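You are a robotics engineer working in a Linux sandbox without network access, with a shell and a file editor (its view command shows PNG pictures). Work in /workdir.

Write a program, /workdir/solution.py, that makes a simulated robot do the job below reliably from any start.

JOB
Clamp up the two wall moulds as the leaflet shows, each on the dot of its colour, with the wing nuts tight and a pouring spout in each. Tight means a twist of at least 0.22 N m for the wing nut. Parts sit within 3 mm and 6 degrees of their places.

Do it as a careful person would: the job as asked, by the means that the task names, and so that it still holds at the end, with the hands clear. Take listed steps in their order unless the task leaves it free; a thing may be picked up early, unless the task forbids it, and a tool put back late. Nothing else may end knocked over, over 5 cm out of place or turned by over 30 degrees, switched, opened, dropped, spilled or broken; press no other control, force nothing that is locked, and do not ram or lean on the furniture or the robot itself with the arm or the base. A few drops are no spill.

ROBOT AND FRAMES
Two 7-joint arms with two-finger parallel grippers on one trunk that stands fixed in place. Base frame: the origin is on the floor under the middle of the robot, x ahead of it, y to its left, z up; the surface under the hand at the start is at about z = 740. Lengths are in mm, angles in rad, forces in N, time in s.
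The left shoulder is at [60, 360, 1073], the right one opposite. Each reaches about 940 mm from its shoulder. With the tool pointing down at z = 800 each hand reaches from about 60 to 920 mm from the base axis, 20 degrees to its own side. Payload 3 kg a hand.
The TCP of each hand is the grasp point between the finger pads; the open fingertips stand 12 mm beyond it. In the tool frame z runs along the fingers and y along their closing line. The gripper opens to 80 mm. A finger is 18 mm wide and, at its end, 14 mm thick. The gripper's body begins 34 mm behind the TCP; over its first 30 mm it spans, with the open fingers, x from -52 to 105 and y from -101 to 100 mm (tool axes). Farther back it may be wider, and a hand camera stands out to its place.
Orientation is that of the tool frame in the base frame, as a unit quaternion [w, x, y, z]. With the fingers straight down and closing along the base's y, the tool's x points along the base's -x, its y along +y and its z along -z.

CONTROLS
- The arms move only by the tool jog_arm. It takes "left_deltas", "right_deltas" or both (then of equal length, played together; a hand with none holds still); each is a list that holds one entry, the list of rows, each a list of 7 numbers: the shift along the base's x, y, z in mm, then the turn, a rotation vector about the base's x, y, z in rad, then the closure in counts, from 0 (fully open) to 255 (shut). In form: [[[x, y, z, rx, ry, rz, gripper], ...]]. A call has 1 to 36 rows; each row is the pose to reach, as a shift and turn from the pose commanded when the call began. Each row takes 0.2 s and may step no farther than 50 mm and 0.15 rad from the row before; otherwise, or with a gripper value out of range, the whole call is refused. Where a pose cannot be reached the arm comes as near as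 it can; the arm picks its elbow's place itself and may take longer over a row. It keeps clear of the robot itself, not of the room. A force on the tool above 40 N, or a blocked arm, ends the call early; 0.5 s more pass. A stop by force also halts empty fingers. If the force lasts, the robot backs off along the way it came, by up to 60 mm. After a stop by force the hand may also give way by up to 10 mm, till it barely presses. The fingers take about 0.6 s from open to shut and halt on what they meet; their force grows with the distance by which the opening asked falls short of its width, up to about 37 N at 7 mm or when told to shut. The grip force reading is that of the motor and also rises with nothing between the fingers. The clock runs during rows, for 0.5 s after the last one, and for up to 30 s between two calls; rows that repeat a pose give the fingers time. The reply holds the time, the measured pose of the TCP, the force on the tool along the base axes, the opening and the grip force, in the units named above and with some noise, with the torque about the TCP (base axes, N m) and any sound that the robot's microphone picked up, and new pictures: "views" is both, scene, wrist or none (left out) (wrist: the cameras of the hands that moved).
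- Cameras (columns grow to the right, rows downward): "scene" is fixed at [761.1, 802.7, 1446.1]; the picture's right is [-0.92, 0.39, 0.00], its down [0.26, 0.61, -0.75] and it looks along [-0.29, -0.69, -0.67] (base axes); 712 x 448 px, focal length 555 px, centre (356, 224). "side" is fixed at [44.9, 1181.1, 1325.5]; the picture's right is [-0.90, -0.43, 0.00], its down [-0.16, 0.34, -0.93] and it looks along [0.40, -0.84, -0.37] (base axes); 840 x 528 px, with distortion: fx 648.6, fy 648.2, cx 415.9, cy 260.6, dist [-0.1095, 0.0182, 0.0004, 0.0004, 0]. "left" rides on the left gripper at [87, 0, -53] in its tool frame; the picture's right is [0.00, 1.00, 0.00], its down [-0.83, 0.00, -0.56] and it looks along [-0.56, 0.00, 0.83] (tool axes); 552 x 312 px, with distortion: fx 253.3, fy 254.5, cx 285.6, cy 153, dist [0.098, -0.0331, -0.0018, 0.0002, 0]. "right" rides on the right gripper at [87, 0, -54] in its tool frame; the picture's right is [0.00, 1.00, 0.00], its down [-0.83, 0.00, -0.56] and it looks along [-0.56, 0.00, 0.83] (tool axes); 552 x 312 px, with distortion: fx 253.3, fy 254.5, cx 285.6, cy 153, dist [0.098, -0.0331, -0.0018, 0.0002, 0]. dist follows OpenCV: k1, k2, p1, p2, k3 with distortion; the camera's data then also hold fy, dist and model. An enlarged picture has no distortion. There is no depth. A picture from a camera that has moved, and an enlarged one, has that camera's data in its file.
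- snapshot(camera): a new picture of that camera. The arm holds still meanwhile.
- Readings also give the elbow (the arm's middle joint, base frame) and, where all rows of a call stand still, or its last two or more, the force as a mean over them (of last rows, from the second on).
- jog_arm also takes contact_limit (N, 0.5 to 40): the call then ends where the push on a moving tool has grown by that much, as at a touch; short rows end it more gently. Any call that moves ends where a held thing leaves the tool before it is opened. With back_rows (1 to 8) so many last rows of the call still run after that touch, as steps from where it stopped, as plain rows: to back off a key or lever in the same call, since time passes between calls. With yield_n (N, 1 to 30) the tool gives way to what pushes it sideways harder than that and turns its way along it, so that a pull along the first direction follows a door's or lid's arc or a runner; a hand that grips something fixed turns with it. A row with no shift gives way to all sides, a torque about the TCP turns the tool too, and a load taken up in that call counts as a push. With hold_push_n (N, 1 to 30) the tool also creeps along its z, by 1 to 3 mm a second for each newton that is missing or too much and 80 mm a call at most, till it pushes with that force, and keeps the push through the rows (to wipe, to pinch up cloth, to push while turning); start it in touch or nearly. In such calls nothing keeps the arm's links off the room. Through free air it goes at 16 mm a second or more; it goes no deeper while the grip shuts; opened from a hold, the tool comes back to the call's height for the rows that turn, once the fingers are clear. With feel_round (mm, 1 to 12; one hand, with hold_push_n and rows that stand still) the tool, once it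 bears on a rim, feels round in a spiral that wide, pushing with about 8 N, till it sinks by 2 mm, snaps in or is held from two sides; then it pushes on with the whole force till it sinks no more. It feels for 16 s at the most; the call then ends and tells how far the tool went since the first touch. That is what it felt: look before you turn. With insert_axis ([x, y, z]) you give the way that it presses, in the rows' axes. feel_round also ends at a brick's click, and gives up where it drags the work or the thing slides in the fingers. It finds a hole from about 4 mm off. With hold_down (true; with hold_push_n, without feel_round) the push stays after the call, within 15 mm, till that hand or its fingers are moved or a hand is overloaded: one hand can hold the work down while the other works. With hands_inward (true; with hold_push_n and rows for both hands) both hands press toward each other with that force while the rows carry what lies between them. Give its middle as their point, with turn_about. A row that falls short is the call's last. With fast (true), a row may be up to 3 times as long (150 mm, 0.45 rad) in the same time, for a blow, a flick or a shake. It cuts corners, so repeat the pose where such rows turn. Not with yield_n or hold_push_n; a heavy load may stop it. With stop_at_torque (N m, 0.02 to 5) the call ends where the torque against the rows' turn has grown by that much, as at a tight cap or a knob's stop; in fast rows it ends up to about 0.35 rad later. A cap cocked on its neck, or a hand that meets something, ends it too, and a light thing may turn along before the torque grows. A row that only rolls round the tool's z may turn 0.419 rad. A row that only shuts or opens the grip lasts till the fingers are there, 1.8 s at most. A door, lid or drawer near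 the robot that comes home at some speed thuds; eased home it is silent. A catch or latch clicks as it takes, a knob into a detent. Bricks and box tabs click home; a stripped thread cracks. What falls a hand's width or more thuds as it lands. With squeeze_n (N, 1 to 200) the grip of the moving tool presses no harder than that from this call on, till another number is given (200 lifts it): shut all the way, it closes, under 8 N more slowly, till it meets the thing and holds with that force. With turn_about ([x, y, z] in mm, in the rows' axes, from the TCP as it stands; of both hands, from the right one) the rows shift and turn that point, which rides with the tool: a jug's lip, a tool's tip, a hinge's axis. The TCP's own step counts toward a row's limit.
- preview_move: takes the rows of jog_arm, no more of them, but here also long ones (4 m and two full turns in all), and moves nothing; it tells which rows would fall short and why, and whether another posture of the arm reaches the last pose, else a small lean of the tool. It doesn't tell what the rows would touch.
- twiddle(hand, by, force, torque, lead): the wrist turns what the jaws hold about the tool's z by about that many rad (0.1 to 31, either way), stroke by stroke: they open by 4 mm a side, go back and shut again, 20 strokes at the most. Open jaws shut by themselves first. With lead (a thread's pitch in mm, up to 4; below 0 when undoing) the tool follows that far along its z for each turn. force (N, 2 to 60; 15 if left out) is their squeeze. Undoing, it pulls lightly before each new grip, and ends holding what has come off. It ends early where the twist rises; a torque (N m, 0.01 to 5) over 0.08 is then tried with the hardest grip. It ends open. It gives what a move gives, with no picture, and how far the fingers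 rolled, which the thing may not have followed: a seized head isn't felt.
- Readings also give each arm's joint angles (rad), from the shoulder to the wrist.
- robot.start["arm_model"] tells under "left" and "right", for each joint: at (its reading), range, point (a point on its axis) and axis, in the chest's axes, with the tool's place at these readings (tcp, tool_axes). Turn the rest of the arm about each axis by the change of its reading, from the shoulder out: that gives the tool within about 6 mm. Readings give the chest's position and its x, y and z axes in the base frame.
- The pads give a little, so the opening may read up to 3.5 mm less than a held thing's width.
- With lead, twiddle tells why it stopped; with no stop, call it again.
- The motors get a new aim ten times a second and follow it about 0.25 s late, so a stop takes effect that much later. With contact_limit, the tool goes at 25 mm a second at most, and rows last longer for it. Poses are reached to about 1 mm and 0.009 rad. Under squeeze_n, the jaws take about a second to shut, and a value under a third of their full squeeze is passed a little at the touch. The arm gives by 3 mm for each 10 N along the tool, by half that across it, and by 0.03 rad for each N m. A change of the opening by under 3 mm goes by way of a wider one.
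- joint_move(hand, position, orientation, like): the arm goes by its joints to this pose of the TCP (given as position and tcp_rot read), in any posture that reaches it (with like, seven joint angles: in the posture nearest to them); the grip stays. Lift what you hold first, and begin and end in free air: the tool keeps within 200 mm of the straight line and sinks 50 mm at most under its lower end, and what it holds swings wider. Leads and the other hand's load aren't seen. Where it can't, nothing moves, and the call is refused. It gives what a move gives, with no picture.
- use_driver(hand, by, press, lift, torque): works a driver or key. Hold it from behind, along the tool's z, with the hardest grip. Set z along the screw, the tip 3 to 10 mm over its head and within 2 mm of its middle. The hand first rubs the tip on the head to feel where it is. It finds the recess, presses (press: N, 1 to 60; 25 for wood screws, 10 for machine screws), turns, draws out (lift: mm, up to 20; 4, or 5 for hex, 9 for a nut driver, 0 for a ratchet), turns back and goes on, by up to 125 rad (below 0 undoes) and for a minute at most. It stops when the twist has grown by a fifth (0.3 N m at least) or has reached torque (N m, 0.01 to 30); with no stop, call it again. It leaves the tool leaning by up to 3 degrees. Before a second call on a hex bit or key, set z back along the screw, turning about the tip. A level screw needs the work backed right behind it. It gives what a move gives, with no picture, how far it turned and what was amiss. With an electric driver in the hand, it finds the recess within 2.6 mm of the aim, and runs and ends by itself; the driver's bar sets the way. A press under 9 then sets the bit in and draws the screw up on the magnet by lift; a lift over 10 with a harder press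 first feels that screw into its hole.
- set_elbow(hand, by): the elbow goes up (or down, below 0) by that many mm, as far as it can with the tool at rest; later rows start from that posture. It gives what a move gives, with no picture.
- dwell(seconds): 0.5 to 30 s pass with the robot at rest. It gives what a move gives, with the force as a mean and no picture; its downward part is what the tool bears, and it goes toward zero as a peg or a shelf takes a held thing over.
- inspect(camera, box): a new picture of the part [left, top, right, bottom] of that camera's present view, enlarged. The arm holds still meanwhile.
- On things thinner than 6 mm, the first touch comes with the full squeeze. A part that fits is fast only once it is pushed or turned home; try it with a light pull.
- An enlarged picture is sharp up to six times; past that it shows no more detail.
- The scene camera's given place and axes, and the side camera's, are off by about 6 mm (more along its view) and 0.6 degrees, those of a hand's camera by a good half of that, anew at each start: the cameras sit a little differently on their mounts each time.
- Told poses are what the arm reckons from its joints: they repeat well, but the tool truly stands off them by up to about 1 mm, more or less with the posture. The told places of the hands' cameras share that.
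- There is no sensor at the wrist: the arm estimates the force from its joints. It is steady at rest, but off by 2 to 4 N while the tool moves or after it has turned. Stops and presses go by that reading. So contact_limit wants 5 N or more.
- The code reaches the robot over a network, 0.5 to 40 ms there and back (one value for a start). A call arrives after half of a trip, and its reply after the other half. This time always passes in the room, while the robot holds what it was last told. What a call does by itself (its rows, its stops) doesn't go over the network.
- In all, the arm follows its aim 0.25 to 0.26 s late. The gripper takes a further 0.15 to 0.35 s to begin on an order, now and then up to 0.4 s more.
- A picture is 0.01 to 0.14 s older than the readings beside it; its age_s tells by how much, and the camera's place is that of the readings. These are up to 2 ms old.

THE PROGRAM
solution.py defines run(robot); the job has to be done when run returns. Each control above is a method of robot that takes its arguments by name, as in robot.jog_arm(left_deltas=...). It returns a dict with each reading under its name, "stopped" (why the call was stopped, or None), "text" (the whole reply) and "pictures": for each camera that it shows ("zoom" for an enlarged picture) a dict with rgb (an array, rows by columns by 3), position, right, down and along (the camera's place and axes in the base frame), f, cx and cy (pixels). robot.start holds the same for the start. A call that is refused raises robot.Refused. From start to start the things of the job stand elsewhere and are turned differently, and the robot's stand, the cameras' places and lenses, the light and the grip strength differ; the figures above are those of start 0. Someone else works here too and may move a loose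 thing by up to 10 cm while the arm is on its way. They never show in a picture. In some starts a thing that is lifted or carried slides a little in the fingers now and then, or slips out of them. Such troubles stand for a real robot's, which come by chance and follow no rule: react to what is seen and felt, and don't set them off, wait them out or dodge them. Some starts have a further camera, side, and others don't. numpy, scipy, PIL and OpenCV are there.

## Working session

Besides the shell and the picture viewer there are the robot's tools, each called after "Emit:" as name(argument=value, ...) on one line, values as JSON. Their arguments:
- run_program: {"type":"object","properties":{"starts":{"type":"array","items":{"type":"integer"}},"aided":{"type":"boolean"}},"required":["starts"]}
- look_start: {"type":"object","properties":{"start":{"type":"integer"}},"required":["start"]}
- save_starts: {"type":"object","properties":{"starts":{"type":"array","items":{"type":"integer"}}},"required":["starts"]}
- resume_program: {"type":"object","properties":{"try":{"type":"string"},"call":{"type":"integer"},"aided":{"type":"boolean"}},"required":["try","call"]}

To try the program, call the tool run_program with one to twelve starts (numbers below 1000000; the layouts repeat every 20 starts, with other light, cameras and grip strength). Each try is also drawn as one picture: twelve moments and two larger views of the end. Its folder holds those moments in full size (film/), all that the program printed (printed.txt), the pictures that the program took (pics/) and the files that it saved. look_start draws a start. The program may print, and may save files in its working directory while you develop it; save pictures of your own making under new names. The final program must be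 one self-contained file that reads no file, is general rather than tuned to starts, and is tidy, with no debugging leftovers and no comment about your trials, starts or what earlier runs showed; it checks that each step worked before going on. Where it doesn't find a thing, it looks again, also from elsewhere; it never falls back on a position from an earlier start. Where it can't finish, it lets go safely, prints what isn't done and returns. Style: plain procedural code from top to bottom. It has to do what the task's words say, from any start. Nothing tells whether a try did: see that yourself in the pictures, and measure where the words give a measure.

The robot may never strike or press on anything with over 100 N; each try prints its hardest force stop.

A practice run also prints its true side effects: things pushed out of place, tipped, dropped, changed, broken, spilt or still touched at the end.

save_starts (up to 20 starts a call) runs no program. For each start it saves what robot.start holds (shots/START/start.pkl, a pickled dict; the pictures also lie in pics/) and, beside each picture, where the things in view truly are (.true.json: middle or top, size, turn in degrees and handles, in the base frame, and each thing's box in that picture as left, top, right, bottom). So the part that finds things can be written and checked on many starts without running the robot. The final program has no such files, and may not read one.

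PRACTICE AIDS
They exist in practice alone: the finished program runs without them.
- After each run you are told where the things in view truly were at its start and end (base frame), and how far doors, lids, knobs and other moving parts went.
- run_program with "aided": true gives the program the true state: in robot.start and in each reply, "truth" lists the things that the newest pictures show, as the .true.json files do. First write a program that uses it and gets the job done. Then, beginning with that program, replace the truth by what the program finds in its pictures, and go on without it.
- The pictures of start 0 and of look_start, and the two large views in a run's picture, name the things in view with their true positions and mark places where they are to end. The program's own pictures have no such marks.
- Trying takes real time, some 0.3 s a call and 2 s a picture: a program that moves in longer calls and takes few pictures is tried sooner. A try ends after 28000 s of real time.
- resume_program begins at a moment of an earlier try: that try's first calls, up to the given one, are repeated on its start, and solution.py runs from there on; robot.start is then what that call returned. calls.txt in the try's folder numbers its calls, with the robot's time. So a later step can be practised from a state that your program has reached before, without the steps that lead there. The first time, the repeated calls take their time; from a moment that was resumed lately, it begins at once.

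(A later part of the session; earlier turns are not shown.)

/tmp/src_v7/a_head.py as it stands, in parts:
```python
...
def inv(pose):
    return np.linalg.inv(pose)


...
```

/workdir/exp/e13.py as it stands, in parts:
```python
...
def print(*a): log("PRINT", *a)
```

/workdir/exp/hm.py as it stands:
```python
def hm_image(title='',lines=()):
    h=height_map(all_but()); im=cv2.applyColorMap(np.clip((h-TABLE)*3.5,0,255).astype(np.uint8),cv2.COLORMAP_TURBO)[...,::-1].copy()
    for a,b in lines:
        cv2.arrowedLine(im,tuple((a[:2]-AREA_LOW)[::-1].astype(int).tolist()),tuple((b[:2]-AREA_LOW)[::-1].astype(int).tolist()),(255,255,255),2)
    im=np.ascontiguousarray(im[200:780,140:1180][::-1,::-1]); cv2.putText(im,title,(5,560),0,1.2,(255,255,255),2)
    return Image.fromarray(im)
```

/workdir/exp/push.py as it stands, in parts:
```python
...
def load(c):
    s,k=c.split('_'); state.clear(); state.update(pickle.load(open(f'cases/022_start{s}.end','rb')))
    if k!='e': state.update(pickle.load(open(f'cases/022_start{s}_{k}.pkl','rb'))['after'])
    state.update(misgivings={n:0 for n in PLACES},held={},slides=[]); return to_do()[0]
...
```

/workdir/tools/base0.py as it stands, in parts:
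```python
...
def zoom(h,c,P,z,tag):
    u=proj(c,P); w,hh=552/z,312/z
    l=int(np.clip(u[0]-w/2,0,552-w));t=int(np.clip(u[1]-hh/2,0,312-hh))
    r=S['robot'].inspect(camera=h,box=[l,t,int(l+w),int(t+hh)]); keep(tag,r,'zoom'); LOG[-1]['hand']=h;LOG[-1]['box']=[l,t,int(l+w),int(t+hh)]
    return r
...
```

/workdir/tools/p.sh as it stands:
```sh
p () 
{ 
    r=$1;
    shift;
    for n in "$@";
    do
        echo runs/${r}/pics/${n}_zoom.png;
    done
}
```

Emit:
run_program(starts=[201,202,204,205,206,208,210,214,215,216,218,219])

```text
start 201: the program ran to its end; ended at 1691 s after 1088 calls; force stops 0; side effects: none; picture: runs/028_start201/film.png
truly, at the start (base frame, mm): clamp plate middle [744.0, 99.0, 787.0], turned -89.0 degrees; keyed mould half middle [573.0, 411.0, 758.0], turned -142.0 degrees; holed mould half middle [487.0, 154.0, 756.0], turned 87.0 degrees; pouring spout middle [649.0, 42.0, 774.0], turned 144.0 degrees; keyed mould half middle [744.0, -254.0, 762.0], turned -81.0 degrees; holed mould half middle [483.0, -131.0, 756.0], turned 92.0 degrees; pouring spout middle [449.0, 242.0, 763.0], turned 175.0 degrees; clamp bar middle [589.0, 50.0, 769.0], turned -91.0 degrees; wing nut middle [516.0, 17.0, 761.0], turned -163.0 degrees; wing nut middle [763.0, -153.0, 761.0], turned -74.0 degrees; wing nut middle [510.0, -265.0, 761.0], turned 120.0 degrees; moulding work board middle [654.0, 49.0, 758.0], turned -91.0 degrees; yellow lead middle [669.0, 657.0, 742.0]; moulding leaflet middle [925.0, 84.0, 873.0], turned -90.0 degrees; red lead middle [621.0, 674.0, 742.0]
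truly, at the end (base frame, mm): clamp plate middle [736.0, 101.0, 787.0], turned -88.0 degrees; keyed mould half middle [734.0, 159.0, 776.0], turned -88.0 degrees; holed mould half middle [734.0, 159.0, 792.0], turned -88.0 degrees; pouring spout middle [738.0, 42.0, 816.0], turned 117.0 degrees; keyed mould half middle [738.0, 43.0, 776.0], turned -88.0 degrees; holed mould half middle [738.0, 43.0, 792.0], turned 92.0 degrees; pouring spout middle [734.0, 158.0, 816.0], turned 177.0 degrees; clamp bar middle [736.0, 100.0, 807.0], turned -88.0 degrees; wing nut middle [732.0, 217.0, 823.0], turned 97.0 degrees; wing nut middle [736.0, 101.0, 823.0], turned 105.0 degrees; wing nut middle [740.0, -15.0, 823.0], turned -68.0 degrees; yellow plug middle [390.0, 658.0, 746.0], turned -91.0 degrees; red plug middle [342.0, 675.0, 746.0], turned -91.0 degrees; blue plug middle [390.0, 692.0, 746.0], turned -91.0 degrees; white plug middle [342.0, 709.0, 746.0], turned -91.0 degrees; black plug middle [390.0, 726.0, 746.0], turned -91.0 degrees
Setback: the nut 3 has slipped from the fingers
Setback: the right hand did not get where it was sent (stopped in row 1 (right hand): the held thing left the tool; the commanded pose is now the measured one)
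Both moulds are clamped up.

start 202: the program ran to its end; ended at 1597 s after 1041 calls; force stops 0; side effects: none; picture: runs/028_start202/film.png
truly, at the start (base frame, mm): clamp plate middle [717.0, 71.0, 787.0], turned 77.0 degrees; keyed mould half middle [818.0, 360.0, 759.0], turned -91.0 degrees; holed mould half middle [474.0, 340.0, 755.0], turned 74.0 degrees; pouring spout middle [477.0, 208.0, 763.0], turned -117.0 degrees; keyed mould half middle [631.0, -269.0, 751.0], turned 5.0 degrees; holed mould half middle [461.0, -143.0, 755.0], turned -127.0 degrees; pouring spout middle [747.0, 409.0, 774.0], turned -179.0 degrees; clamp bar middle [590.0, 95.0, 769.0], turned -90.0 degrees; wing nut middle [525.0, 101.0, 761.0], turned -61.0 degrees; wing nut middle [454.0, 131.0, 750.0], turned -67.0 degrees; wing nut middle [485.0, 20.0, 750.0], turned 166.0 degrees; moulding work board middle [655.0, 95.0, 758.0], turned -90.0 degrees
truly, at the end (base frame, mm): clamp plate middle [709.0, 74.0, 787.0], turned 77.0 degrees; keyed mould half middle [696.0, 18.0, 776.0], turned 77.0 degrees; holed mould half middle [696.0, 18.0, 792.0], turned 77.0 degrees; pouring spout middle [696.0, 18.0, 816.0], turned -159.0 degrees; keyed mould half middle [722.0, 130.0, 776.0], turned 77.0 degrees; holed mould half middle [722.0, 130.0, 792.0], turned 77.0 degrees; pouring spout middle [722.0, 130.0, 816.0], turned 138.0 degrees; clamp bar middle [709.0, 74.0, 807.0], turned -103.0 degrees; wing nut middle [709.0, 74.0, 823.0], turned -88.0 degrees; wing nut middle [735.0, 187.0, 823.0], turned 82.0 degrees; wing nut middle [683.0, -39.0, 822.0], turned -86.0 degrees; yellow plug middle [391.0, 708.0, 746.0], turned -91.0 degrees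; red plug middle [343.0, 725.0, 746.0], turned -91.0 degrees; blue plug middle [391.0, 742.0, 746.0], turned -91.0 degrees; white plug middle [343.0, 759.0, 746.0], turned -91.0 degrees; black plug middle [391.0, 776.0, 746.0], turned -91.0 degrees
Setback: the pink holed half is no longer where it was
Both moulds are clamped up.

start 204: the program ran to its end; ended at 1536 s after 988 calls; force stops 0; side effects: none; picture: runs/028_start204/film.png
truly, at the start (base frame, mm): clamp plate middle [695.0, -55.0, 787.0], turned -90.0 degrees; keyed mould half middle [461.0, 78.0, 757.0], turned 65.0 degrees; holed mould half middle [670.0, 298.0, 757.0], turned 59.0 degrees; pouring spout middle [578.0, 304.0, 763.0], turned 134.0 degrees; keyed mould half middle [694.0, -274.0, 762.0], turned 15.0 degrees; holed mould half middle [588.0, -417.0, 755.0], turned 90.0 degrees; pouring spout middle [788.0, 97.0, 774.0], turned 36.0 degrees; clamp bar middle [590.0, -55.0, 769.0], turned -90.0 degrees; wing nut middle [694.0, -412.0, 750.0], turned 63.0 degrees; wing nut middle [488.0, -306.0, 748.0], turned 81.0 degrees; wing nut middle [521.0, -82.0, 761.0], turned 140.0 degrees; moulding work board middle [655.0, -55.0, 758.0], turned -90.0 degrees; moulding leaflet middle [938.0, -12.0, 873.0], turned -89.0 degrees
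truly, at the end (base frame, mm): clamp plate middle [693.0, -54.0, 787.0], turned -87.0 degrees; keyed mould half middle [690.0, 4.0, 776.0], turned -87.0 degrees; holed mould half middle [690.0, 5.0, 792.0], turned 93.0 degrees; pouring spout middle [689.0, 4.0, 816.0], turned 107.0 degrees; keyed mould half middle [696.0, -112.0, 776.0], turned -87.0 degrees; holed mould half middle [697.0, -112.0, 792.0], turned 93.0 degrees; pouring spout middle [697.0, -112.0, 816.0], turned -19.0 degrees; clamp bar middle [693.0, -54.0, 807.0], turned -87.0 degrees; wing nut middle [699.0, -170.0, 823.0], turned 105.0 degrees; wing nut middle [687.0, 62.0, 823.0], turned -89.0 degrees; wing nut middle [693.0, -54.0, 823.0], turned 112.0 degrees; yellow plug middle [391.0, 558.0, 746.0], turned -91.0 degrees; red plug middle [343.0, 575.0, 746.0], turned -91.0 degrees; blue plug middle [391.0, 592.0, 746.0], turned -91.0 degrees; white plug middle [343.0, 609.0, 746.0], turned -91.0 degrees; black plug middle [391.0, 626.0, 746.0], turned -91.0 degrees
Setback: the nut 1 has slipped from the fingers
Both moulds are clamped up.

start 205: the program ran to its end; ended at 2641 s after 976 calls; force stops 0; side effects: none; picture: runs/028_start205/film.png
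truly, at the start (base frame, mm): clamp plate middle [695.0, 45.0, 787.0], turned -90.0 degrees; keyed mould half middle [786.0, 350.0, 762.0], turned 144.0 degrees; holed mould half middle [642.0, 386.0, 758.0], turned 143.0 degrees; pouring spout middle [713.0, 263.0, 774.0], turned 110.0 degrees; keyed mould half middle [629.0, -322.0, 758.0], turned 78.0 degrees; holed mould half middle [723.0, -208.0, 760.0], turned 143.0 degrees; pouring spout middle [611.0, 35.0, 774.0], turned -27.0 degrees; clamp bar middle [429.0, 174.0, 746.0], turned 91.0 degrees; wing nut middle [543.0, 185.0, 761.0], turned -170.0 degrees; wing nut middle [486.0, -60.0, 750.0], turned 132.0 degrees; wing nut middle [775.0, -72.0, 761.0], turned 61.0 degrees; moulding work board middle [655.0, 45.0, 758.0], turned -90.0 degrees
truly, at the end (base frame, mm): clamp plate middle [675.0, 29.0, 787.0], turned -94.0 degrees; keyed mould half middle [679.0, 86.0, 776.0], turned -94.0 degrees; holed mould half middle [679.0, 87.0, 792.0], turned 86.0 degrees; pouring spout middle [712.0, 264.0, 774.0], turned 110.0 degrees; keyed mould half middle [671.0, -29.0, 776.0], turned -93.0 degrees; holed mould half middle [580.0, -160.0, 760.0], turned 45.0 degrees; pouring spout middle [611.0, 36.0, 774.0], turned -27.0 degrees; clamp bar middle [429.0, 174.0, 746.0], turned 91.0 degrees; wing nut middle [543.0, 186.0, 761.0], turned -170.0 degrees; wing nut middle [486.0, -60.0, 750.0], turned 132.0 degrees; wing nut middle [775.0, -71.0, 761.0], turned 61.0 degrees; red lead middle [621.0, 674.0, 742.0]; yellow lead middle [669.0, 657.0, 742.0]; white lead middle [621.0, 708.0, 742.0]
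Setback: the pink holed half is no longer where it was
Setback: the blue holed half does not go into its place
Setback: the blue holed half does not go into its place
Setback: the blue holed half sits badly in the fingers
Setback: the blue holed half sits badly in the fingers
Setback: the blue holed half does not go into its place
Setback: the blue holed half sits badly in the fingers
Setback: the blue holed half sits badly in the fingers
Setback: the blue holed half sits badly in the fingers
Setback: the blue holed half sits badly in the fingers
Setback: the blue holed half has slipped from the fingers
Setback: the blue holed half sits badly in the fingers
Setback: the blue holed half sits badly in the fingers
Not done: blue holed half, bar, nut 1, nut 2, nut 3, spout 1, spout 2

start 206: the program ran to its end; ended at 1789 s after 1139 calls; force stops 0; side effects: none; picture: runs/028_start206/film.png
truly, at the start (base frame, mm): clamp plate middle [745.0, -5.0, 787.0], turned -90.0 degrees; keyed mould half middle [508.0, 158.0, 751.0], turned 55.0 degrees; holed mould half middle [696.0, 344.0, 756.0], turned 8.0 degrees; pouring spout middle [611.0, 143.0, 774.0], turned -34.0 degrees; keyed mould half middle [722.0, -237.0, 762.0], turned -156.0 degrees; holed mould half middle [529.0, -97.0, 756.0], turned 125.0 degrees; pouring spout middle [807.0, 208.0, 774.0], turned -97.0 degrees; clamp bar middle [538.0, 34.0, 756.0], turned 4.0 degrees; wing nut middle [573.0, -360.0, 747.0], turned -3.0 degrees; wing nut middle [540.0, -265.0, 750.0], turned -89.0 degrees; wing nut middle [838.0, -250.0, 761.0], turned 142.0 degrees; moulding work board middle [705.0, -5.0, 758.0], turned -90.0 degrees
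truly, at the end (base frame, mm): clamp plate middle [746.0, -8.0, 787.0], turned -90.0 degrees; keyed mould half middle [747.0, 50.0, 776.0], turned -90.0 degrees; holed mould half middle [747.0, 50.0, 792.0], turned -91.0 degrees; pouring spout middle [745.0, -66.0, 816.0], turned -43.0 degrees; keyed mould half middle [746.0, -66.0, 776.0], turned -91.0 degrees; holed mould half middle [746.0, -66.0, 792.0], turned 89.0 degrees; pouring spout middle [747.0, 50.0, 816.0], turned -38.0 degrees; clamp bar middle [746.0, -9.0, 807.0], turned -91.0 degrees; wing nut middle [745.0, -124.0, 823.0], turned 104.0 degrees; wing nut middle [747.0, 108.0, 823.0], turned -95.0 degrees; wing nut middle [746.0, -8.0, 823.0], turned 106.0 degrees; red lead middle [671.0, 624.0, 742.0]; white lead middle [671.0, 658.0, 742.0]
Setback: the blue holed half is no longer where it was
Setback: the nut 1 has slipped from the fingers
Both moulds are clamped up.

start 208: the program ran to its end; ended at 3347 s after 1743 calls; force stops 0; side effects: none; picture: runs/028_start208/film.png
truly, at the start (base frame, mm): clamp plate middle [695.0, -5.0, 787.0], turned -90.0 degrees; keyed mould half middle [700.0, 334.0, 760.0], turned -6.0 degrees; holed mould half middle [478.0, 213.0, 755.0], turned 90.0 degrees; pouring spout middle [786.0, 140.0, 774.0], turned 144.0 degrees; keyed mould half middle [652.0, -276.0, 762.0], turned -169.0 degrees; holed mould half middle [520.0, -389.0, 749.0], turned -121.0 degrees; pouring spout middle [653.0, 251.0, 774.0], turned -1.0 degrees; clamp bar middle [590.0, -5.0, 769.0], turned -90.0 degrees; wing nut middle [773.0, -64.0, 761.0], turned -127.0 degrees; wing nut middle [478.0, 7.0, 747.0], turned 91.0 degrees; wing nut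 middle [747.0, -349.0, 750.0], turned -48.0 degrees; moulding work board middle [655.0, -5.0, 758.0], turned -90.0 degrees; moulding leaflet middle [926.0, 12.0, 873.0], turned -90.0 degrees
truly, at the end (base frame, mm): clamp plate middle [572.0, 7.0, 788.0], turned 145.0 degrees; keyed mould half middle [619.0, -27.0, 777.0], turned 145.0 degrees; holed mould half middle [619.0, -28.0, 793.0], turned -35.0 degrees; pouring spout middle [786.0, 139.0, 774.0], turned 144.0 degrees; keyed mould half middle [524.0, 40.0, 778.0], turned 145.0 degrees; holed mould half middle [524.0, 40.0, 794.0], turned 145.0 degrees; pouring spout middle [676.0, 75.0, 763.0], turned 3.0 degrees; clamp bar middle [572.0, 6.0, 808.0], turned 145.0 degrees; wing nut middle [573.0, 7.0, 824.0], turned 158.0 degrees; wing nut middle [493.0, 46.0, 747.0], turned 75.0 degrees; wing nut middle [667.0, -60.0, 823.0], turned -87.0 degrees; yellow plug middle [390.0, 608.0, 746.0], turned -91.0 degrees; red plug middle [342.0, 625.0, 746.0], turned -91.0 degrees; blue plug middle [390.0, 642.0, 746.0], turned -91.0 degrees; white plug middle [342.0, 659.0, 746.0], turned -91.0 degrees; black plug middle [390.0, 676.0, 746.0], turned -91.0 degrees
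Setback: the pink holed half has slipped from the fingers
Setback: the nut 1 does not go into its place
Setback: the plate is not to be seen
Setback: the plate is not to be seen
Setback: the plate is no longer where it was
Setback: the plate is no longer where it was
Setback: the nut 3 is not where it was left
Setback: the plate is no longer where it was
Setback: the spout 2 is no longer where it was
Setback: the spout 2 is not where it was left
Setback: the nut 3 cannot be got at
Setback: the nut 3 cannot be got at
Setback: the nut 3 cannot be got at
Setback: the nut 3 is no longer where it was
Setback: the nut 3 cannot be got at
Setback: the nut 3 is not where it was left
Setback: the nut 3 cannot be got at
Setback: the nut 3 cannot be got at
Setback: the nut 3 cannot be got at
Setback: the nut 3 cannot be got at
Setback: the nut 3 cannot be got at
Setback: the nut 3 cannot be got at
Setback: the nut 3 cannot be got at
Setback: the nut 3 cannot be got at
Setback: the nut 3 is no longer where it was
Setback: the nut 3 cannot be got at
Setback: the nut 3 cannot be got at
Setback: the nut 3 cannot be got at
Setback: the nut 3 cannot be got at
Not done: nut 3, nut 1, spout 1, spout 2

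start 210: the program ran to its end; ended at 1546 s after 1047 calls; force stops 0; side effects: none; picture: runs/028_start210/film.png
truly, at the start (base frame, mm): clamp plate middle [465.0, 75.0, 782.0], turned 76.0 degrees; keyed mould half middle [744.0, 128.0, 762.0], turned 136.0 degrees; holed mould half middle [719.0, 237.0, 760.0], turned 28.0 degrees; pouring spout middle [607.0, 389.0, 763.0], turned 43.0 degrees; keyed mould half middle [757.0, -229.0, 762.0], turned -40.0 degrees; holed mould half middle [534.0, -216.0, 760.0], turned -139.0 degrees; pouring spout middle [665.0, 61.0, 774.0], turned 179.0 degrees; clamp bar middle [590.0, 45.0, 769.0], turned -90.0 degrees; wing nut middle [674.0, -18.0, 761.0], turned 22.0 degrees; wing nut middle [773.0, -8.0, 761.0], turned -63.0 degrees; wing nut middle [727.0, 15.0, 761.0], turned -71.0 degrees; moulding work board middle [655.0, 45.0, 758.0], turned -90.0 degrees; moulding leaflet middle [928.0, 85.0, 873.0], turned -92.0 degrees
truly, at the end (base frame, mm): clamp plate middle [456.0, 72.0, 782.0], turned 75.0 degrees; keyed mould half middle [442.0, 17.0, 770.0], turned 75.0 degrees; holed mould half middle [441.0, 17.0, 785.0], turned -105.0 degrees; pouring spout middle [470.0, 128.0, 813.0], turned 151.0 degrees; keyed mould half middle [472.0, 128.0, 773.0], turned 75.0 degrees; holed mould half middle [470.0, 128.0, 789.0], turned -105.0 degrees; pouring spout middle [440.0, 17.0, 809.0], turned -76.0 degrees; clamp bar middle [455.0, 73.0, 802.0], turned -105.0 degrees; wing nut middle [454.0, 72.0, 818.0], turned -84.0 degrees; wing nut middle [424.0, -40.0, 814.0], turned 92.0 degrees; wing nut middle [484.0, 184.0, 821.0], turned 67.0 degrees; red lead middle [621.0, 674.0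, 742.0]; yellow lead middle [669.0, 657.0, 742.0]; white lead middle [621.0, 708.0, 742.0]
Setback: the pink holed half is no longer where it was
Both moulds are clamped up.

start 214: the program ran to its end; ended at 1574 s after 1048 calls; force stops 0; side effects: none; picture: runs/028_start214/film.png
truly, at the start (base frame, mm): clamp plate middle [695.0, 95.0, 787.0], turned -90.0 degrees; keyed mould half middle [749.0, 305.0, 762.0], turned 8.0 degrees; holed mould half middle [629.0, 380.0, 760.0], turned 62.0 degrees; pouring spout middle [732.0, 438.0, 763.0], turned -49.0 degrees; keyed mould half middle [641.0, -122.0, 762.0], turned -64.0 degrees; holed mould half middle [468.0, 22.0, 755.0], turned -66.0 degrees; pouring spout middle [573.0, -4.0, 774.0], turned 77.0 degrees; clamp bar middle [448.0, 259.0, 746.0], turned 95.0 degrees; wing nut middle [781.0, -163.0, 761.0], turned -69.0 degrees; wing nut middle [617.0, -221.0, 761.0], turned 91.0 degrees; wing nut middle [523.0, -219.0, 761.0], turned -66.0 degrees; moulding work board middle [655.0, 95.0, 758.0], turned -90.0 degrees
truly, at the end (base frame, mm): clamp plate middle [700.0, 94.0, 787.0], turned -91.0 degrees; keyed mould half middle [702.0, 151.0, 776.0], turned -91.0 degrees; holed mould half middle [702.0, 151.0, 792.0], turned 88.0 degrees; pouring spout middle [702.0, 151.0, 816.0], turned -29.0 degrees; keyed mould half middle [699.0, 36.0, 776.0], turned -92.0 degrees; holed mould half middle [699.0, 36.0, 792.0], turned -91.0 degrees; pouring spout middle [700.0, 36.0, 816.0], turned 76.0 degrees; clamp bar middle [701.0, 93.0, 807.0], turned 89.0 degrees; wing nut middle [703.0, 210.0, 822.0], turned 85.0 degrees; wing nut middle [698.0, -22.0, 823.0],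 turned -108.0 degrees; wing nut middle [700.0, 94.0, 823.0], turned -93.0 degrees; red lead middle [621.0, 724.0, 742.0]
Setback: the pink holed half has slipped from the fingers
Setback: the spout 1 has slipped from the fingers
Both moulds are clamped up.

start 215: the program ran to its end; ended at 1450 s after 945 calls; force stops 0; side effects: none; picture: runs/028_start215/film.png
truly, at the start (base frame, mm): clamp plate middle [712.0, 133.0, 787.0], turned -73.0 degrees; keyed mould half middle [532.0, 402.0, 757.0], turned -6.0 degrees; holed mould half middle [466.0, 168.0, 755.0], turned -154.0 degrees; pouring spout middle [770.0, 355.0, 774.0], turned -102.0 degrees; keyed mould half middle [738.0, -270.0, 762.0], turned -73.0 degrees; holed mould half middle [507.0, 52.0, 760.0], turned 105.0 degrees; pouring spout middle [462.0, -40.0, 763.0], turned 14.0 degrees; clamp bar middle [590.0, 45.0, 769.0], turned -90.0 degrees; wing nut middle [466.0, -200.0, 750.0], turned -20.0 degrees; wing nut middle [706.0, -154.0, 761.0], turned -60.0 degrees; wing nut middle [491.0, -323.0, 750.0], turned -122.0 degrees; moulding work board middle [655.0, 45.0, 758.0], turned -90.0 degrees
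truly, at the end (base frame, mm): clamp plate middle [703.0, 133.0, 787.0], turned -73.0 degrees; keyed mould half middle [687.0, 189.0, 776.0], turned -73.0 degrees; holed mould half middle [687.0, 189.0, 792.0], turned -73.0 degrees; pouring spout middle [687.0, 189.0, 816.0], turned -55.0 degrees; keyed mould half middle [721.0, 77.0, 776.0], turned -73.0 degrees; holed mould half middle [721.0, 77.0, 792.0], turned 107.0 degrees; pouring spout middle [720.0, 78.0, 816.0], turned -30.0 degrees; clamp bar middle [703.0, 132.0, 807.0], turned -73.0 degrees; wing nut middle [703.0, 133.0, 823.0], turned -76.0 degrees; wing nut middle [670.0, 244.0, 823.0], turned -81.0 degrees; wing nut middle [737.0, 22.0, 823.0], turned 111.0 degrees; red lead middle [621.0, 674.0, 742.0]; yellow lead middle [669.0, 657.0, 742.0]; white lead middle [621.0, 708.0, 742.0]
Both moulds are clamped up.

start 216: the program ran to its end; ended at 5877 s after 3013 calls; force stops 0; side effects: none; picture: runs/028_start216/film.png
truly, at the start (base frame, mm): clamp plate middle [730.0, 23.0, 787.0], turned 77.0 degrees; keyed mould half middle [786.0, 325.0, 762.0], turned -120.0 degrees; holed mould half middle [641.0, 324.0, 760.0], turned 40.0 degrees; pouring spout middle [476.0, 115.0, 763.0], turned 96.0 degrees; keyed mould half middle [660.0, -307.0, 759.0], turned -112.0 degrees; holed mould half middle [464.0, -202.0, 755.0], turned -144.0 degrees; pouring spout middle [461.0, 226.0, 763.0], turned 12.0 degrees; clamp bar middle [590.0, 45.0, 769.0], turned -90.0 degrees; wing nut middle [518.0, -104.0, 761.0], turned 0.0 degrees; wing nut middle [480.0, -44.0, 750.0], turned 35.0 degrees; wing nut middle [792.0, -228.0, 761.0], turned 27.0 degrees; moulding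 work board middle [655.0, 45.0, 758.0], turned -90.0 degrees; moulding leaflet middle [935.0, 27.0, 873.0], turned -88.0 degrees
truly, at the end (base frame, mm): clamp plate middle [634.0, 5.0, 792.0], turned -27.0 degrees; keyed mould half middle [582.0, 30.0, 782.0], turned -27.0 degrees; holed mould half middle [584.0, 31.0, 797.0], turned 153.0 degrees; pouring spout middle [688.0, -17.0, 821.0], turned -171.0 degrees; keyed mould half middle [685.0, -23.0, 782.0], turned -27.0 degrees; holed mould half middle [686.0, -21.0, 797.0], turned 153.0 degrees; pouring spout middle [584.0, 34.0, 821.0], turned -162.0 degrees; clamp bar middle [636.0, 8.0, 812.0], turned 153.0 degrees; wing nut middle [637.0, 9.0, 828.0], turned 149.0 degrees; wing nut middle [533.0, 62.0, 827.0], turned -161.0 degrees; wing nut middle [740.0, -44.0, 828.0], turned 7.0 degrees; red lead middle [621.0, 674.0, 742.0]; yellow lead middle [669.0, 657.0, 742.0]; white lead middle [621.0, 708.0, 742.0]
Setback: the nut 1 does not go into its place
Setback: the nut 1 does not go into its place
Setback: the nut 1 does not go into its place
Setback: the nut 1 does not go into its place
Setback: the nut 1 does not go into its place
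Setback: the nut 1 does not go into its place
Setback: the nut 1 does not go into its place
Setback: the nut 1 does not go into its place
Setback: the nut 1 does not go into its place
Setback: the nut 2 does not go into its place
Setback: the nut 2 does not go into its place
Setback: the plate is no longer where it was
Setback: the nut 2 does not go into its place
Setback: the nut 2 does not go into its place
Setback: the nut 2 does not go into its place
Setback: the nut 2 is no longer where it was
Setback: the nut 2 is not where it was left
Setback: the nut 2 does not go into its place
Setback: the nut 2 does not go into its place
Setback: the nut 2 does not go into its place
Setback: the nut 2 does not go into its place
Setback: the plate is no longer where it was
Setback: the plate is no longer where it was
Setback: the plate is no longer where it was
Setback: the plate is no longer where it was
Setback: the plate is no longer where it was
Setback: the plate is no longer where it was
Setback: the fingers met something on their way round the nut 1
Both moulds are clamped up.

start 218: the program ran to its end; ended at 1419 s after 919 calls; force stops 0; side effects: none; picture: runs/028_start218/film.png
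truly, at the start (base frame, mm): clamp plate middle [745.0, 95.0, 787.0], turned -90.0 degrees; keyed mould half middle [832.0, 382.0, 762.0], turned 123.0 degrees; holed mould half middle [504.0, 416.0, 749.0], turned -59.0 degrees; pouring spout middle [667.0, 309.0, 774.0], turned 1.0 degrees; keyed mould half middle [552.0, -195.0, 762.0], turned -135.0 degrees; holed mould half middle [742.0, -259.0, 756.0], turned -134.0 degrees; pouring spout middle [671.0, 351.0, 774.0], turned -93.0 degrees; clamp bar middle [640.0, 95.0, 769.0], turned -90.0 degrees; wing nut middle [529.0, 180.0, 750.0], turned -123.0 degrees; wing nut middle [562.0, -111.0, 761.0], turned -5.0 degrees; wing nut middle [511.0, 37.0, 750.0], turned 59.0 degrees; moulding work board middle [705.0, 95.0, 758.0], turned -90.0 degrees
truly, at the end (base frame, mm): clamp plate middle [752.0, 89.0, 787.0], turned -92.0 degrees; keyed mould half middle [754.0, 146.0, 776.0], turned -92.0 degrees; holed mould half middle [754.0, 146.0, 792.0], turned -92.0 degrees; pouring spout middle [752.0, 30.0, 816.0], turned -31.0 degrees; keyed mould half middle [751.0, 31.0, 776.0], turned -92.0 degrees; holed mould half middle [751.0, 31.0, 792.0], turned -92.0 degrees; pouring spout middle [755.0, 146.0, 816.0], turned 55.0 degrees; clamp bar middle [753.0, 88.0, 807.0], turned -92.0 degrees; wing nut middle [756.0, 205.0, 823.0], turned -79.0 degrees; wing nut middle [749.0, -27.0, 823.0], turned -84.0 degrees; wing nut middle [752.0, 89.0, 823.0], turned 99.0 degrees; yellow plug middle [440.0, 708.0, 746.0], turned -91.0 degrees; red plug middle [392.0, 725.0, 746.0], turned -91.0 degrees; blue plug middle [440.0, 742.0, 746.0], turned -91.0 degrees; white plug middle [392.0, 759.0, 746.0], turned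 -91.0 degrees; black plug middle [440.0, 776.0, 746.0], turned -91.0 degrees
Setback: the pink holed half is no longer where it was
Both moulds are clamped up.

start 219: the program ran to its end; ended at 1560 s after 1018 calls; force stops 0; side effects: none; picture: runs/028_start219/film.png
truly, at the start (base frame, mm): clamp plate middle [750.0, 23.0, 787.0], turned 101.0 degrees; keyed mould half middle [646.0, 403.0, 759.0], turned -39.0 degrees; holed mould half middle [502.0, 265.0, 749.0], turned -18.0 degrees; pouring spout middle [506.0, 108.0, 763.0], turned -116.0 degrees; keyed mould half middle [568.0, -234.0, 762.0], turned -28.0 degrees; holed mould half middle [550.0, -92.0, 759.0], turned 13.0 degrees; pouring spout middle [787.0, 348.0, 774.0], turned -161.0 degrees; clamp bar middle [514.0, 28.0, 754.0], turned -4.0 degrees; wing nut middle [564.0, 184.0, 761.0], turned -109.0 degrees; wing nut middle [760.0, -272.0, 761.0], turned 106.0 degrees; wing nut middle [658.0, -190.0, 761.0], turned -89.0 degrees; moulding work board middle [705.0, 45.0, 758.0], turned -90.0 degrees
truly, at the end (base frame, mm): clamp plate middle [750.0, 16.0, 787.0], turned 99.0 degrees; keyed mould half middle [759.0, -41.0, 776.0], turned 99.0 degrees; holed mould half middle [760.0, -41.0, 792.0], turned 99.0 degrees; pouring spout middle [759.0, -41.0, 816.0], turned -106.0 degrees; keyed mould half middle [741.0, 73.0, 776.0], turned 99.0 degrees; holed mould half middle [741.0, 73.0, 792.0], turned -81.0 degrees; pouring spout middle [741.0, 72.0, 816.0], turned -122.0 degrees; clamp bar middle [750.0, 16.0, 807.0], turned -81.0 degrees; wing nut middle [731.0, 131.0, 823.0], turned 49.0 degrees; wing nut middle [769.0, -98.0, 822.0], turned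 -77.0 degrees; wing nut middle [750.0, 16.0, 823.0], turned -84.0 degrees; red lead middle [671.0, 674.0, 742.0]
Both moulds are clamped up.
```

```bash
cd /workdir; cat exp/fake.py exp/init.py tools/events.py; head -5 runs/028_start205/calls.txt; ls runs/028_start205/pics | wc -l; cat runs/028_start205/pics/100_zoom.json
```

```text
# replays a try's pictures through the program with a perfect fake arm
exec(open('/workdir/tools/off.py').read()); exec(open('/workdir/exp/hm.py').read())
def loadpic(f):
    p=json.load(open(f[:-3]+'json')); p={k:np.array(v) if isinstance(v,list) else v for k,v in p.items()}; p['rgb']=np.array(Image.open(f).convert('RGB')); return p
class Fake:
    class Refused(Exception): pass
    def __init__(s,run):
        s.start=pickle.load(open(f'shots/{int(run.split("start")[1])%20}/start.pkl','rb')); s.r=dict(s.start); s.files=sorted(glob.glob(run+'/pics/*zoom.png'),key=lambda f:int(f.split('/')[-1].split('_')[0]))
        for h in HANDS: s.start['pictures'][h]=loadpic(f'{run}/pics/000_{h}.png')
        s.width=55; s.last=None
    def put(s,h,T): s.r[h+'_position']=T[:3,3]; s.r[h+'_tcp_rot']=np.roll(Rotation.from_matrix(T[:3,:3]).as_quat(),1); s.r[h+'_joint angles']=np.zeros(7)
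    def jog_arm(s,**k):
        for h in HANDS:
            if h+'_deltas' in k:
                row=k[h+'_deltas'][0][-1]; A=state['aim'][h]; T=turn(*row[3:6])@A; T[:3,3]=A[:3,3]+row[:3]; s.put(h,T); s.r[h+'_opening']=s.width if row[6]>254 else 80*(1-row[6]/255)
        return {**s.r,'stopped':None}
    def dwell(s,**k): return {**s.r,'stopped':None}
    def inspect(s,camera,box):
        s.last=s.files.pop(0); p=loadpic(s.last); d=norm(p['position']-(tool_pose(camera)@MOUNT)[:3,3])
        if d>15: print('  DIVERGED',s.last[-13:],round(d))
        C=shift(*p['position']); C[:3,:3]=Rotation.from_matrix(np.column_stack([p[k] for k in ("right","down","along")])).as_matrix(); s.put(camera,C@inv(MOUNT)); state['reading']=dict(s.r,stopped=None)
        return {'pictures':{'zoom':p}}
# replays the first survey of tries and keeps the state (cases/RUN.init)
exec(open('/workdir/exp/fake.py').read())
for run in sys.argv[1:]:
    R=Fake(run); state.clear(); begin(R); print(run[5:],attempt(recover,0),missing(PLACES),R.last[-13:],flush=True)
    pickle.dump({k:v for k,v in state.items() if k!='robot'},open(f'cases/{run[5:]}.init','wb'))
# events.py RUN: call numbers of the pictures before each survey
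import sys,glob,json
for run in sys.argv[1:]:
    F=sorted(glob.glob(run+'/pics/*zoom.json'),key=lambda f:int(f.split('/')[-1].split('_')[0])); N=[f.split('/')[-1].split('_')[0] for f in F]; P=[json.load(open(f))['position'] for f in F]
    print(run,[(N[i-3:i],) for i,p in enumerate(P) if i and abs(p[2]-1160)<3 and p[1]<-280 and p[0]<530])
1 1.6 s dwell
2 4.1 s jog_arm
3 6.1 s jog_arm
4 6.1 s inspect
5 8.1 s jog_arm
546
{"position": [313.2, 269.6, 1048.8], "right": [0.001, 0.9559, -0.2938], "down": [0.9033, 0.1251, 0.4104], "along": [0.429, -0.2658, -0.8633], "f": 522.1, "cx": 255.9, "cy": 193.9, "age_s": 0.021}
```

```bash
cd /workdir; cat src/e_vision.py
```

```text
# ---------------------------------------------------------------- pictures

def slopes_of(rgb, blur=0.9):
    """How brightness and colour change to the right and downward."""
    mix = np.array([[1 / 3, 1 / 3, 1 / 3], [1, -1, 0], [0.5, 0.5, -1]], np.float32)
    tones = cv2.GaussianBlur(rgb.astype(np.float32) @ mix.T / 130, (0, 0), blur)
    return [cv2.Sobel(tones, -1, *order, scale=1 / 8) for order in ((1, 0), (0, 1))]


def make_view(hand, picture):
    """A picture with its camera and with the fingers that stand near it."""
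    camera = shift(*picture["position"])
    camera[:3, :3] = Rotation.from_matrix(np.column_stack([picture[k] for k in ("right", "down", "along")])).as_matrix()
    return {"hand": hand, "rgb": picture["rgb"], "slopes": slopes_of(picture["rgb"]), "tool": camera @ inv(MOUNT),
            "f": picture["f"], "centre": np.array([picture["cx"], picture["cy"]]) - 0.5,
            "near": fingers_at(camera @ inv(MOUNT), reading(hand, "opening"))}


def coarse(view, point, grain):
    """The view shrunk till a pixel covers grain mm at the point."""
    scale = min(1.0, float(norm(point - camera_of(view)[:3, 3]) / view["f"] / grain))
    rgb = cv2.resize(view["rgb"], None, fx=scale, fy=scale, interpolation=cv2.INTER_AREA)
    return {**view, "rgb": rgb, "slopes": slopes_of(rgb), "f": scale * view["f"],
            "centre": scale * (view["centre"] + 0.5) - 0.5}


def camera_of(view):
    return view["tool"] @ state["mount"][view["hand"]]


def project(view, points, camera=None):
    seen = apply(inv(camera_of(view) if camera is None else camera), points)
    return view["centre"] + view["f"] * seen[..., :2] / np.maximum(seen[..., 2:], 1)


def inside(view, pixels, border=2):
    return ((pixels > border) & (pixels < np.array(view["rgb"].shape[1::-1]) - 1 - border)).all(-1)


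def sample(image, pixels):
    """Values of the image at a grid (rows by columns by 2) of pixels."""
    return cv2.remap(image, pixels.astype(np.float32), None, cv2.INTER_LINEAR, borderMode=cv2.BORDER_REPLICATE)


def hidden(points, eye, things):
    """Which points have one of the things (pairs of shape and pose) between them and the eye."""
    result = np.zeros(len(points), bool)
    for shape, pose in things:
        own = apply(inv(pose), points)
        rays = unit(apply(inv(pose), eye) - own)
        for solid in shape["solids"]:
            off = solid["middle"] - own
            near = np.flatnonzero(((off ** 2).sum(1) - (off * rays).sum(1) ** 2 < solid["radius"] ** 2) & ~result)
            if len(near):
                depth = own[near] @ solid["planes"][:, :3].T + solid["planes"][:, 3] + 0.03
                rate = rays[near] @ solid["planes"][:, :3].T
                meet = -depth / np.where(np.abs(rate) < 1e-9, 1e-9, rate)
                result[near] = np.where(rate < 0, meet, 0).max(1) < np.where(rate >= 0, meet, np.inf).min(1)
    return result


def fingers_at(tool, opening):
    return [(SHAPES["finger"], tool @ turn(z=angle) @ shift(y=opening / 2)) for angle in (0, np.pi)]


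def seen_edges(view, shape, pose, others=()):
    """Numbers of the shape's edge points that the view shows."""
    eye = camera_of(view)[:3, 3]
    rays = unit(apply(inv(pose), eye) - shape["points"])
    one, two = (rays * shape["one"]).sum(1), (rays * shape["two"]).sum(1)
    points = apply(pose, shape["points"])
    facing = np.where(shape["sharp"], np.maximum(one, two) > 0.08, one * two < 0)
    chosen = np.flatnonzero(facing & inside(view, project(view, points), 4))
    return chosen[~hidden(points[chosen], eye, [(shape, pose), *view["near"], *others])]


def edge_pixels(view, points, ways):
    """Pixels of edge points, and the directions across the edges there."""
    pixels = project(view, points)
    along = unit(project(view, points + 0.1 * ways) - pixels)
    return pixels, along[..., ::-1] * [-1, 1]


def edge_strength(view, pixels, across):
    """How strongly the picture changes across, and not along, the edges at a grid of pixels."""
    right, down = (sample(slope, pixels) for slope in view["slopes"])
    x, y = across[..., :1].astype(np.float32), across[..., 1:].astype(np.float32)
    return norm(right * x + down * y) - 0.7 * norm(down * x - right * y)


def match_edges(view, shape, pose, chosen, reach):
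    """For chosen edge points, the nearest clear edge of the picture within reach mm."""
    points = apply(pose, shape["points"][chosen])
    pixels, across = edge_pixels(view, points, shape["ways"][chosen] @ pose[:3, :3].T)
    scale = view["f"] / np.median(norm(points - camera_of(view)[:3, 3]))
    span = int(np.clip(reach * scale, 3, 45))
    steps = np.arange(-span - 1, span + 2)
    strength = edge_strength(view, pixels[:, None] + steps[:, None] * across[:, None], across[:, None])
    before, here, after = strength[:, :-2], strength[:, 1:-1], strength[:, 2:]
    worth = np.where((here >= before) & (here > after) & (here > 0.008), here / (np.abs(here) + 0.04), 0)
    best = np.arange(len(chosen)), (worth * np.exp(-1.2 * (steps[1:-1] / span) ** 2)).argmax(1)
    bend = np.minimum(before[best] - 2 * here[best] + after[best], -1e-6)
    offset = steps[1:-1][best[1]] + np.clip((before[best] - after[best]) / (2 * bend), -0.5, 0.5)
    return {"view": view, "points": shape["points"][chosen], "pixels": pixels + offset[:, None] * across,
            "across": across, "worth": worth[best], "span": span, "scale": scale}


def match_views(shape, pose, views, others, reach):
    shown = [(view, seen_edges(view, shape, pose, others)) for view in views]
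    return [match_edges(view, shape, pose, chosen, reach) for view, chosen in shown if len(chosen) > 12]


def misses(match, pose, camera=None):
    """How many pixels each edge point lies off its match."""
    return ((project(match["view"], apply(pose, match["points"]), camera) - match["pixels"]) * match["across"]).sum(1)


def hits_of(match, pose):
    """Which edge points lie on their matches, but for a small shift of the whole picture."""
    miss, clear = misses(match, pose), match["worth"] > 0.2
    miss -= match["across"] @ np.linalg.lstsq(match["across"] * clear[:, None], miss * clear, rcond=None)[0]
    return (np.abs(miss) < 0.5 + 0.12 * match["scale"]) & clear


def adjust(residuals, matches, start, leeway):
    """Robust least squares over numbers that are expected within their leeway of zero."""
    worth = np.concatenate([match["worth"] for match in matches])
    soft = np.concatenate([np.full(len(match["worth"]), match["span"] / 4) for match in matches])
    values = start.copy()
    for _ in range(3):
        miss = residuals(values)
        rates = np.column_stack([(residuals(values + step) - miss) / 1e-4 for step in 1e-4 * np.eye(len(values))])
        weighted = rates.T * (0.3 * worth / (1 + (miss / soft) ** 2) ** 2 / soft ** 2)
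        values -= np.linalg.solve(weighted @ rates + np.diag(leeway ** -2.0), weighted @ miss + values / leeway ** 2)
    return values


def fit(shape, guess, views, others=(), reaches=(4, 2, 1, 0.5), leeway=(10, 10, 10, 0.3, 0.3, 0.3)):
    """The pose near the guess at which the shape's edges lie on those of the views, and which of them do."""
    step, matches = np.zeros(6), []
    for reach in reaches:
        matches = match_views(shape, nudge(guess, step), views, others, reach)
        if not matches:
            return guess, np.zeros(1, bool)
        step = adjust(lambda values: np.concatenate([misses(match, nudge(guess, values)) for match in matches]),
                      matches, step, leeway * shape["freedom"])
    pose = nudge(guess, step)
    return pose, np.concatenate([hits_of(match, pose) for match in matches])


def merit(found, share=0.4):
    """How many edge points of a fit the pictures bear out, beyond that share of them."""
    return (found[1] - share).sum()


def edge_scores(view, shape, poses, others):
    """How well the picture bears out the shape's edges at each of some poses that lie close together."""
    chosen = seen_edges(view, shape, poses[len(poses) // 2], others)
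    chosen = chosen[::len(chosen) // 160 + 1]
    if len(chosen) < 12:
        return np.zeros(len(poses))
    ways = shape["ways"][chosen] @ poses[:, :3, :3].transpose(0, 2, 1)
    pixels, across = edge_pixels(view, apply_all(poses, shape["points"][chosen]), ways)
    strength = np.maximum(edge_strength(view, pixels, across), 0) * inside(view, pixels)
    return (strength / (strength + 0.04)).mean(1)


def best_fit(shape, groups, views, others=(), spread=15.0, grain=1.0, **options):
    """The best fit from the likeliest guesses of each group, each shifted on the level by up to spread mm."""
    def rough_views(size):
        return [coarse(view, groups[0][0][:3, 3], size) for view in views]

    def likeliest(poses):
        scores = sum(edge_scores(view, shape, poses, others) for view in rough)
        return poses[scores.argmax()], scores.max()

    steps = np.linspace(-spread, spread, 2 * int(spread / 1.5 / grain) + 1)
    shifts = np.array([shift(*offset) for offset in grid(steps, steps, 0).reshape(-1, 3)])
    rough = rough_views(grain)
    starts = [pose for guesses in groups for pose, _ in
              sorted((likeliest(shifts @ guess) for guess in guesses), key=lambda entry: -entry[1])[:2]]
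    middle, chance = shape["corners"].mean(0), np.random.default_rng(0)
    radius = norm(shape["corners"] - middle).max()
    for size in np.geomspace(grain, 0.35, 5):
        rough = rough_views(size)
        steps = chance.normal(0, 0.7 * size, (100, 6)) * shape["freedom"] / np.repeat([1, radius], 3)
        jolts = np.array([nudge(shift(*middle), step) @ shift(*-middle) for step in (np.zeros(6), *steps)])
        ranked = sorted((likeliest(start @ jolts) for start in starts), key=lambda entry: -entry[1])
        starts = [pose for pose, _ in ranked[:max(3, 2 * len(ranked) // 3)]]
    reaches = 1.5 * grain, grain, 1, 0.6
    return max((fit(shape, start, views, others, reaches, **options) for start in (*starts, groups[0][0])), key=merit)
```

```bash
cd /workdir; export OMP_NUM_THREADS=1; (python exp/init.py runs/028_start205 runs/028_start208 > /tmp/i1.txt 2>&1 &); (python exp/init.py runs/028_start216 > /tmp/i2.txt 2>&1 &); cat > tools/seq.py <<'P'
# seq.py RUN from to: pictures with call number, time, tool position, jogs before
import sys,glob,json,numpy as np
from scipy.spatial.transform import Rotation as R
run='runs/'+sys.argv[1]; a,b=map(int,sys.argv[2:4]); least=int(sys.argv[4]) if len(sys.argv)>4 else 0
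M=np.eye(4); M[:3,3]=86.6,0,-53.3; M[:3,:3]=(R.from_rotvec([0,-.597,0])*R.from_rotvec([0,0,np.pi/2])).as_matrix()
F=sorted(glob.glob(run+'/pics/*zoom.json'),key=lambda f:int(f.split('/')[-1].split('_')[0])); C=[l.split() for l in open(run+'/calls.txt')]
I=[i for i,c in enumerate(C) if c[3]=='inspect']
for k,(f,i) in enumerate(zip(F,I)):
    n=int(f.split('/')[-1].split('_')[0])
    if a<=n<=b and i-I[k-1]-1>=least:
        p=json.load(open(f)); T=np.eye(4); T[:3,3]=p['position']; T[:3,:3]=np.column_stack([p[k] for k in('right','down','along')]); T=T@np.linalg.inv(M)
        print(n,'c'+C[i][0],C[i][1],'j%d'%(i-I[k-1]-1),*T[:3,3].round().astype(int),'yaw%.0f'%np.degrees(np.arctan2(-T[1,0],-T[0,0])),'t%.0f'%np.degrees(np.arccos(min(1,-T[2,2]))),end=' | ')
P
python tools/seq.py 028_start205 0 600 6
```

```text
158 c130 238.6 j6 393 -89 903 yaw2 t19 | 232 c195 388.5 j12 674 19 927 yaw-3 t16 | 341 c296 616.1 j16 600 -13 863 yaw90 t1 | 366 c319 720.2 j16 600 -13 863 yaw90 t1 | 392 c343 824.9 j17 601 -13 861 yaw91 t2 | 417 c366 915.3 j16 599 -15 861 yaw90 t3 | 440 c388 979.6 j15 596 -15 860 yaw90 t4 | 467 c413 1076.7 j17 596 -15 860 yaw89 t5 | 491 c436 1142.4 j15 593 -17 860 yaw89 t6 | 516 c460 1243.2 j16 592 -17 859 yaw88 t5 | 529 c472 1270.8 j7 572 -339 1066 yaw-0 t29 | 594 c535 1436.3 j16 590 -18 859 yaw88 t1 | 
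```

```bash
cd /workdir; python tools/seq.py 028_start205 255 370; . tools/p.sh; cat tools/mont.py | head -20
```

```text
255 c216 422.9 j1 658 -12 1070 yaw2 t21 | 257 c218 424.8 j1 521 15 1066 yaw0 t29 | 260 c221 431.0 j2 520 320 1071 yaw0 t29 | 262 c223 433.1 j1 700 321 1072 yaw0 t29 | 264 c225 435.0 j1 751 327 1066 yaw-0 t6 | 266 c227 440.9 j1 640 -21 1011 yaw2 t16 | 268 c229 443.0 j1 657 110 1012 yaw-2 t19 | 271 c231 446.3 j1 635 338 913 yaw2 t19 | 273 c233 448.5 j1 636 435 913 yaw-2 t19 | 276 c236 456.5 j2 651 440 847 yaw-40 t0 | 278 c238 458.8 j1 651 440 779 yaw-40 t0 | 283 c243 467.0 j4 651 440 849 yaw-40 t0 | 286 c245 471.3 j1 599 98 867 yaw-90 t1 | 288 c247 473.1 j1 689 8 867 yaw-90 t1 | 290 c249 475.4 j1 690 98 850 yaw-90 t0 | 292 c251 477.8 j1 690 98 806 yaw-90 t1 | 298 c257 491.4 j5 684 49 946 yaw3 t19 | 300 c259 493.7 j1 684 146 947 yaw-3 t19 | 306 c264 508.8 j4 720 -205 843 yaw143 t0 | 308 c266 510.9 j1 720 -205 786 yaw143 t1 | 313 c271 519.2 j4 720 -205 845 yaw143 t0 | 315 c273 523.3 j1 598 -13 859 yaw89 t0 | 317 c275 525.1 j1 689 77 858 yaw89 t0 | 319 c277 527.1 j1 689 -13 844 yaw89 t0 | 322 c279 529.4 j1 689 -13 802 yaw89 t0 | 341 c296 616.1 j16 600 -13 863 yaw90 t1 | 343 c298 617.9 j1 689 77 862 yaw90 t0 | 345 c300 620.0 j1 691 -13 845 yaw91 t0 | 347 c302 622.5 j1 690 -13 802 yaw90 t1 | 366 c319 720.2 j16 600 -13 863 yaw90 t1 | 368 c321 722.1 j1 690 77 862 yaw90 t0 | 370 c323 724.1 j1 691 -13 845 yaw90 t1 | import sys
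from PIL import Image, ImageDraw
def mont(files,out,cols,scale=1.0,labels=None):
    ims=[Image.open(f).convert('RGB') if isinstance(f,str) else f for f in files]
    ims=[i.resize((int(i.width*scale),int(i.height*scale)),Image.LANCZOS) for i in ims]
    w=max(i.width for i in ims);h=max(i.height for i in ims)
    rows=(len(ims)+cols-1)//cols
    M=Image.new('RGB',(w*cols,h*rows))
    for k,i in enumerate(ims):
        M.paste(i,((k%cols)*w,(k//cols)*h))
        t=labels[k] if labels else (files[k] if isinstance(files[k],str) else str(k))
        ImageDraw.Draw(M).text(((k%cols)*w+3,(k//cols)*h+3),t.replace("runs/","").replace("pics/","").replace("_zoom.png","")[-30:],fill=(0,255,0))
    M.save(out)
if __name__=='__main__':
    mont(sys.argv[4:],sys.argv[1],int(sys.argv[2]),float(sys.argv[3]))
```

```bash
cd /workdir; . tools/p.sh; python tools/mont.py /tmp/m.png 3 1 $(p 028_start205 313 315 317 319 322 341 343 345 347)
```

```text
(no output)
```

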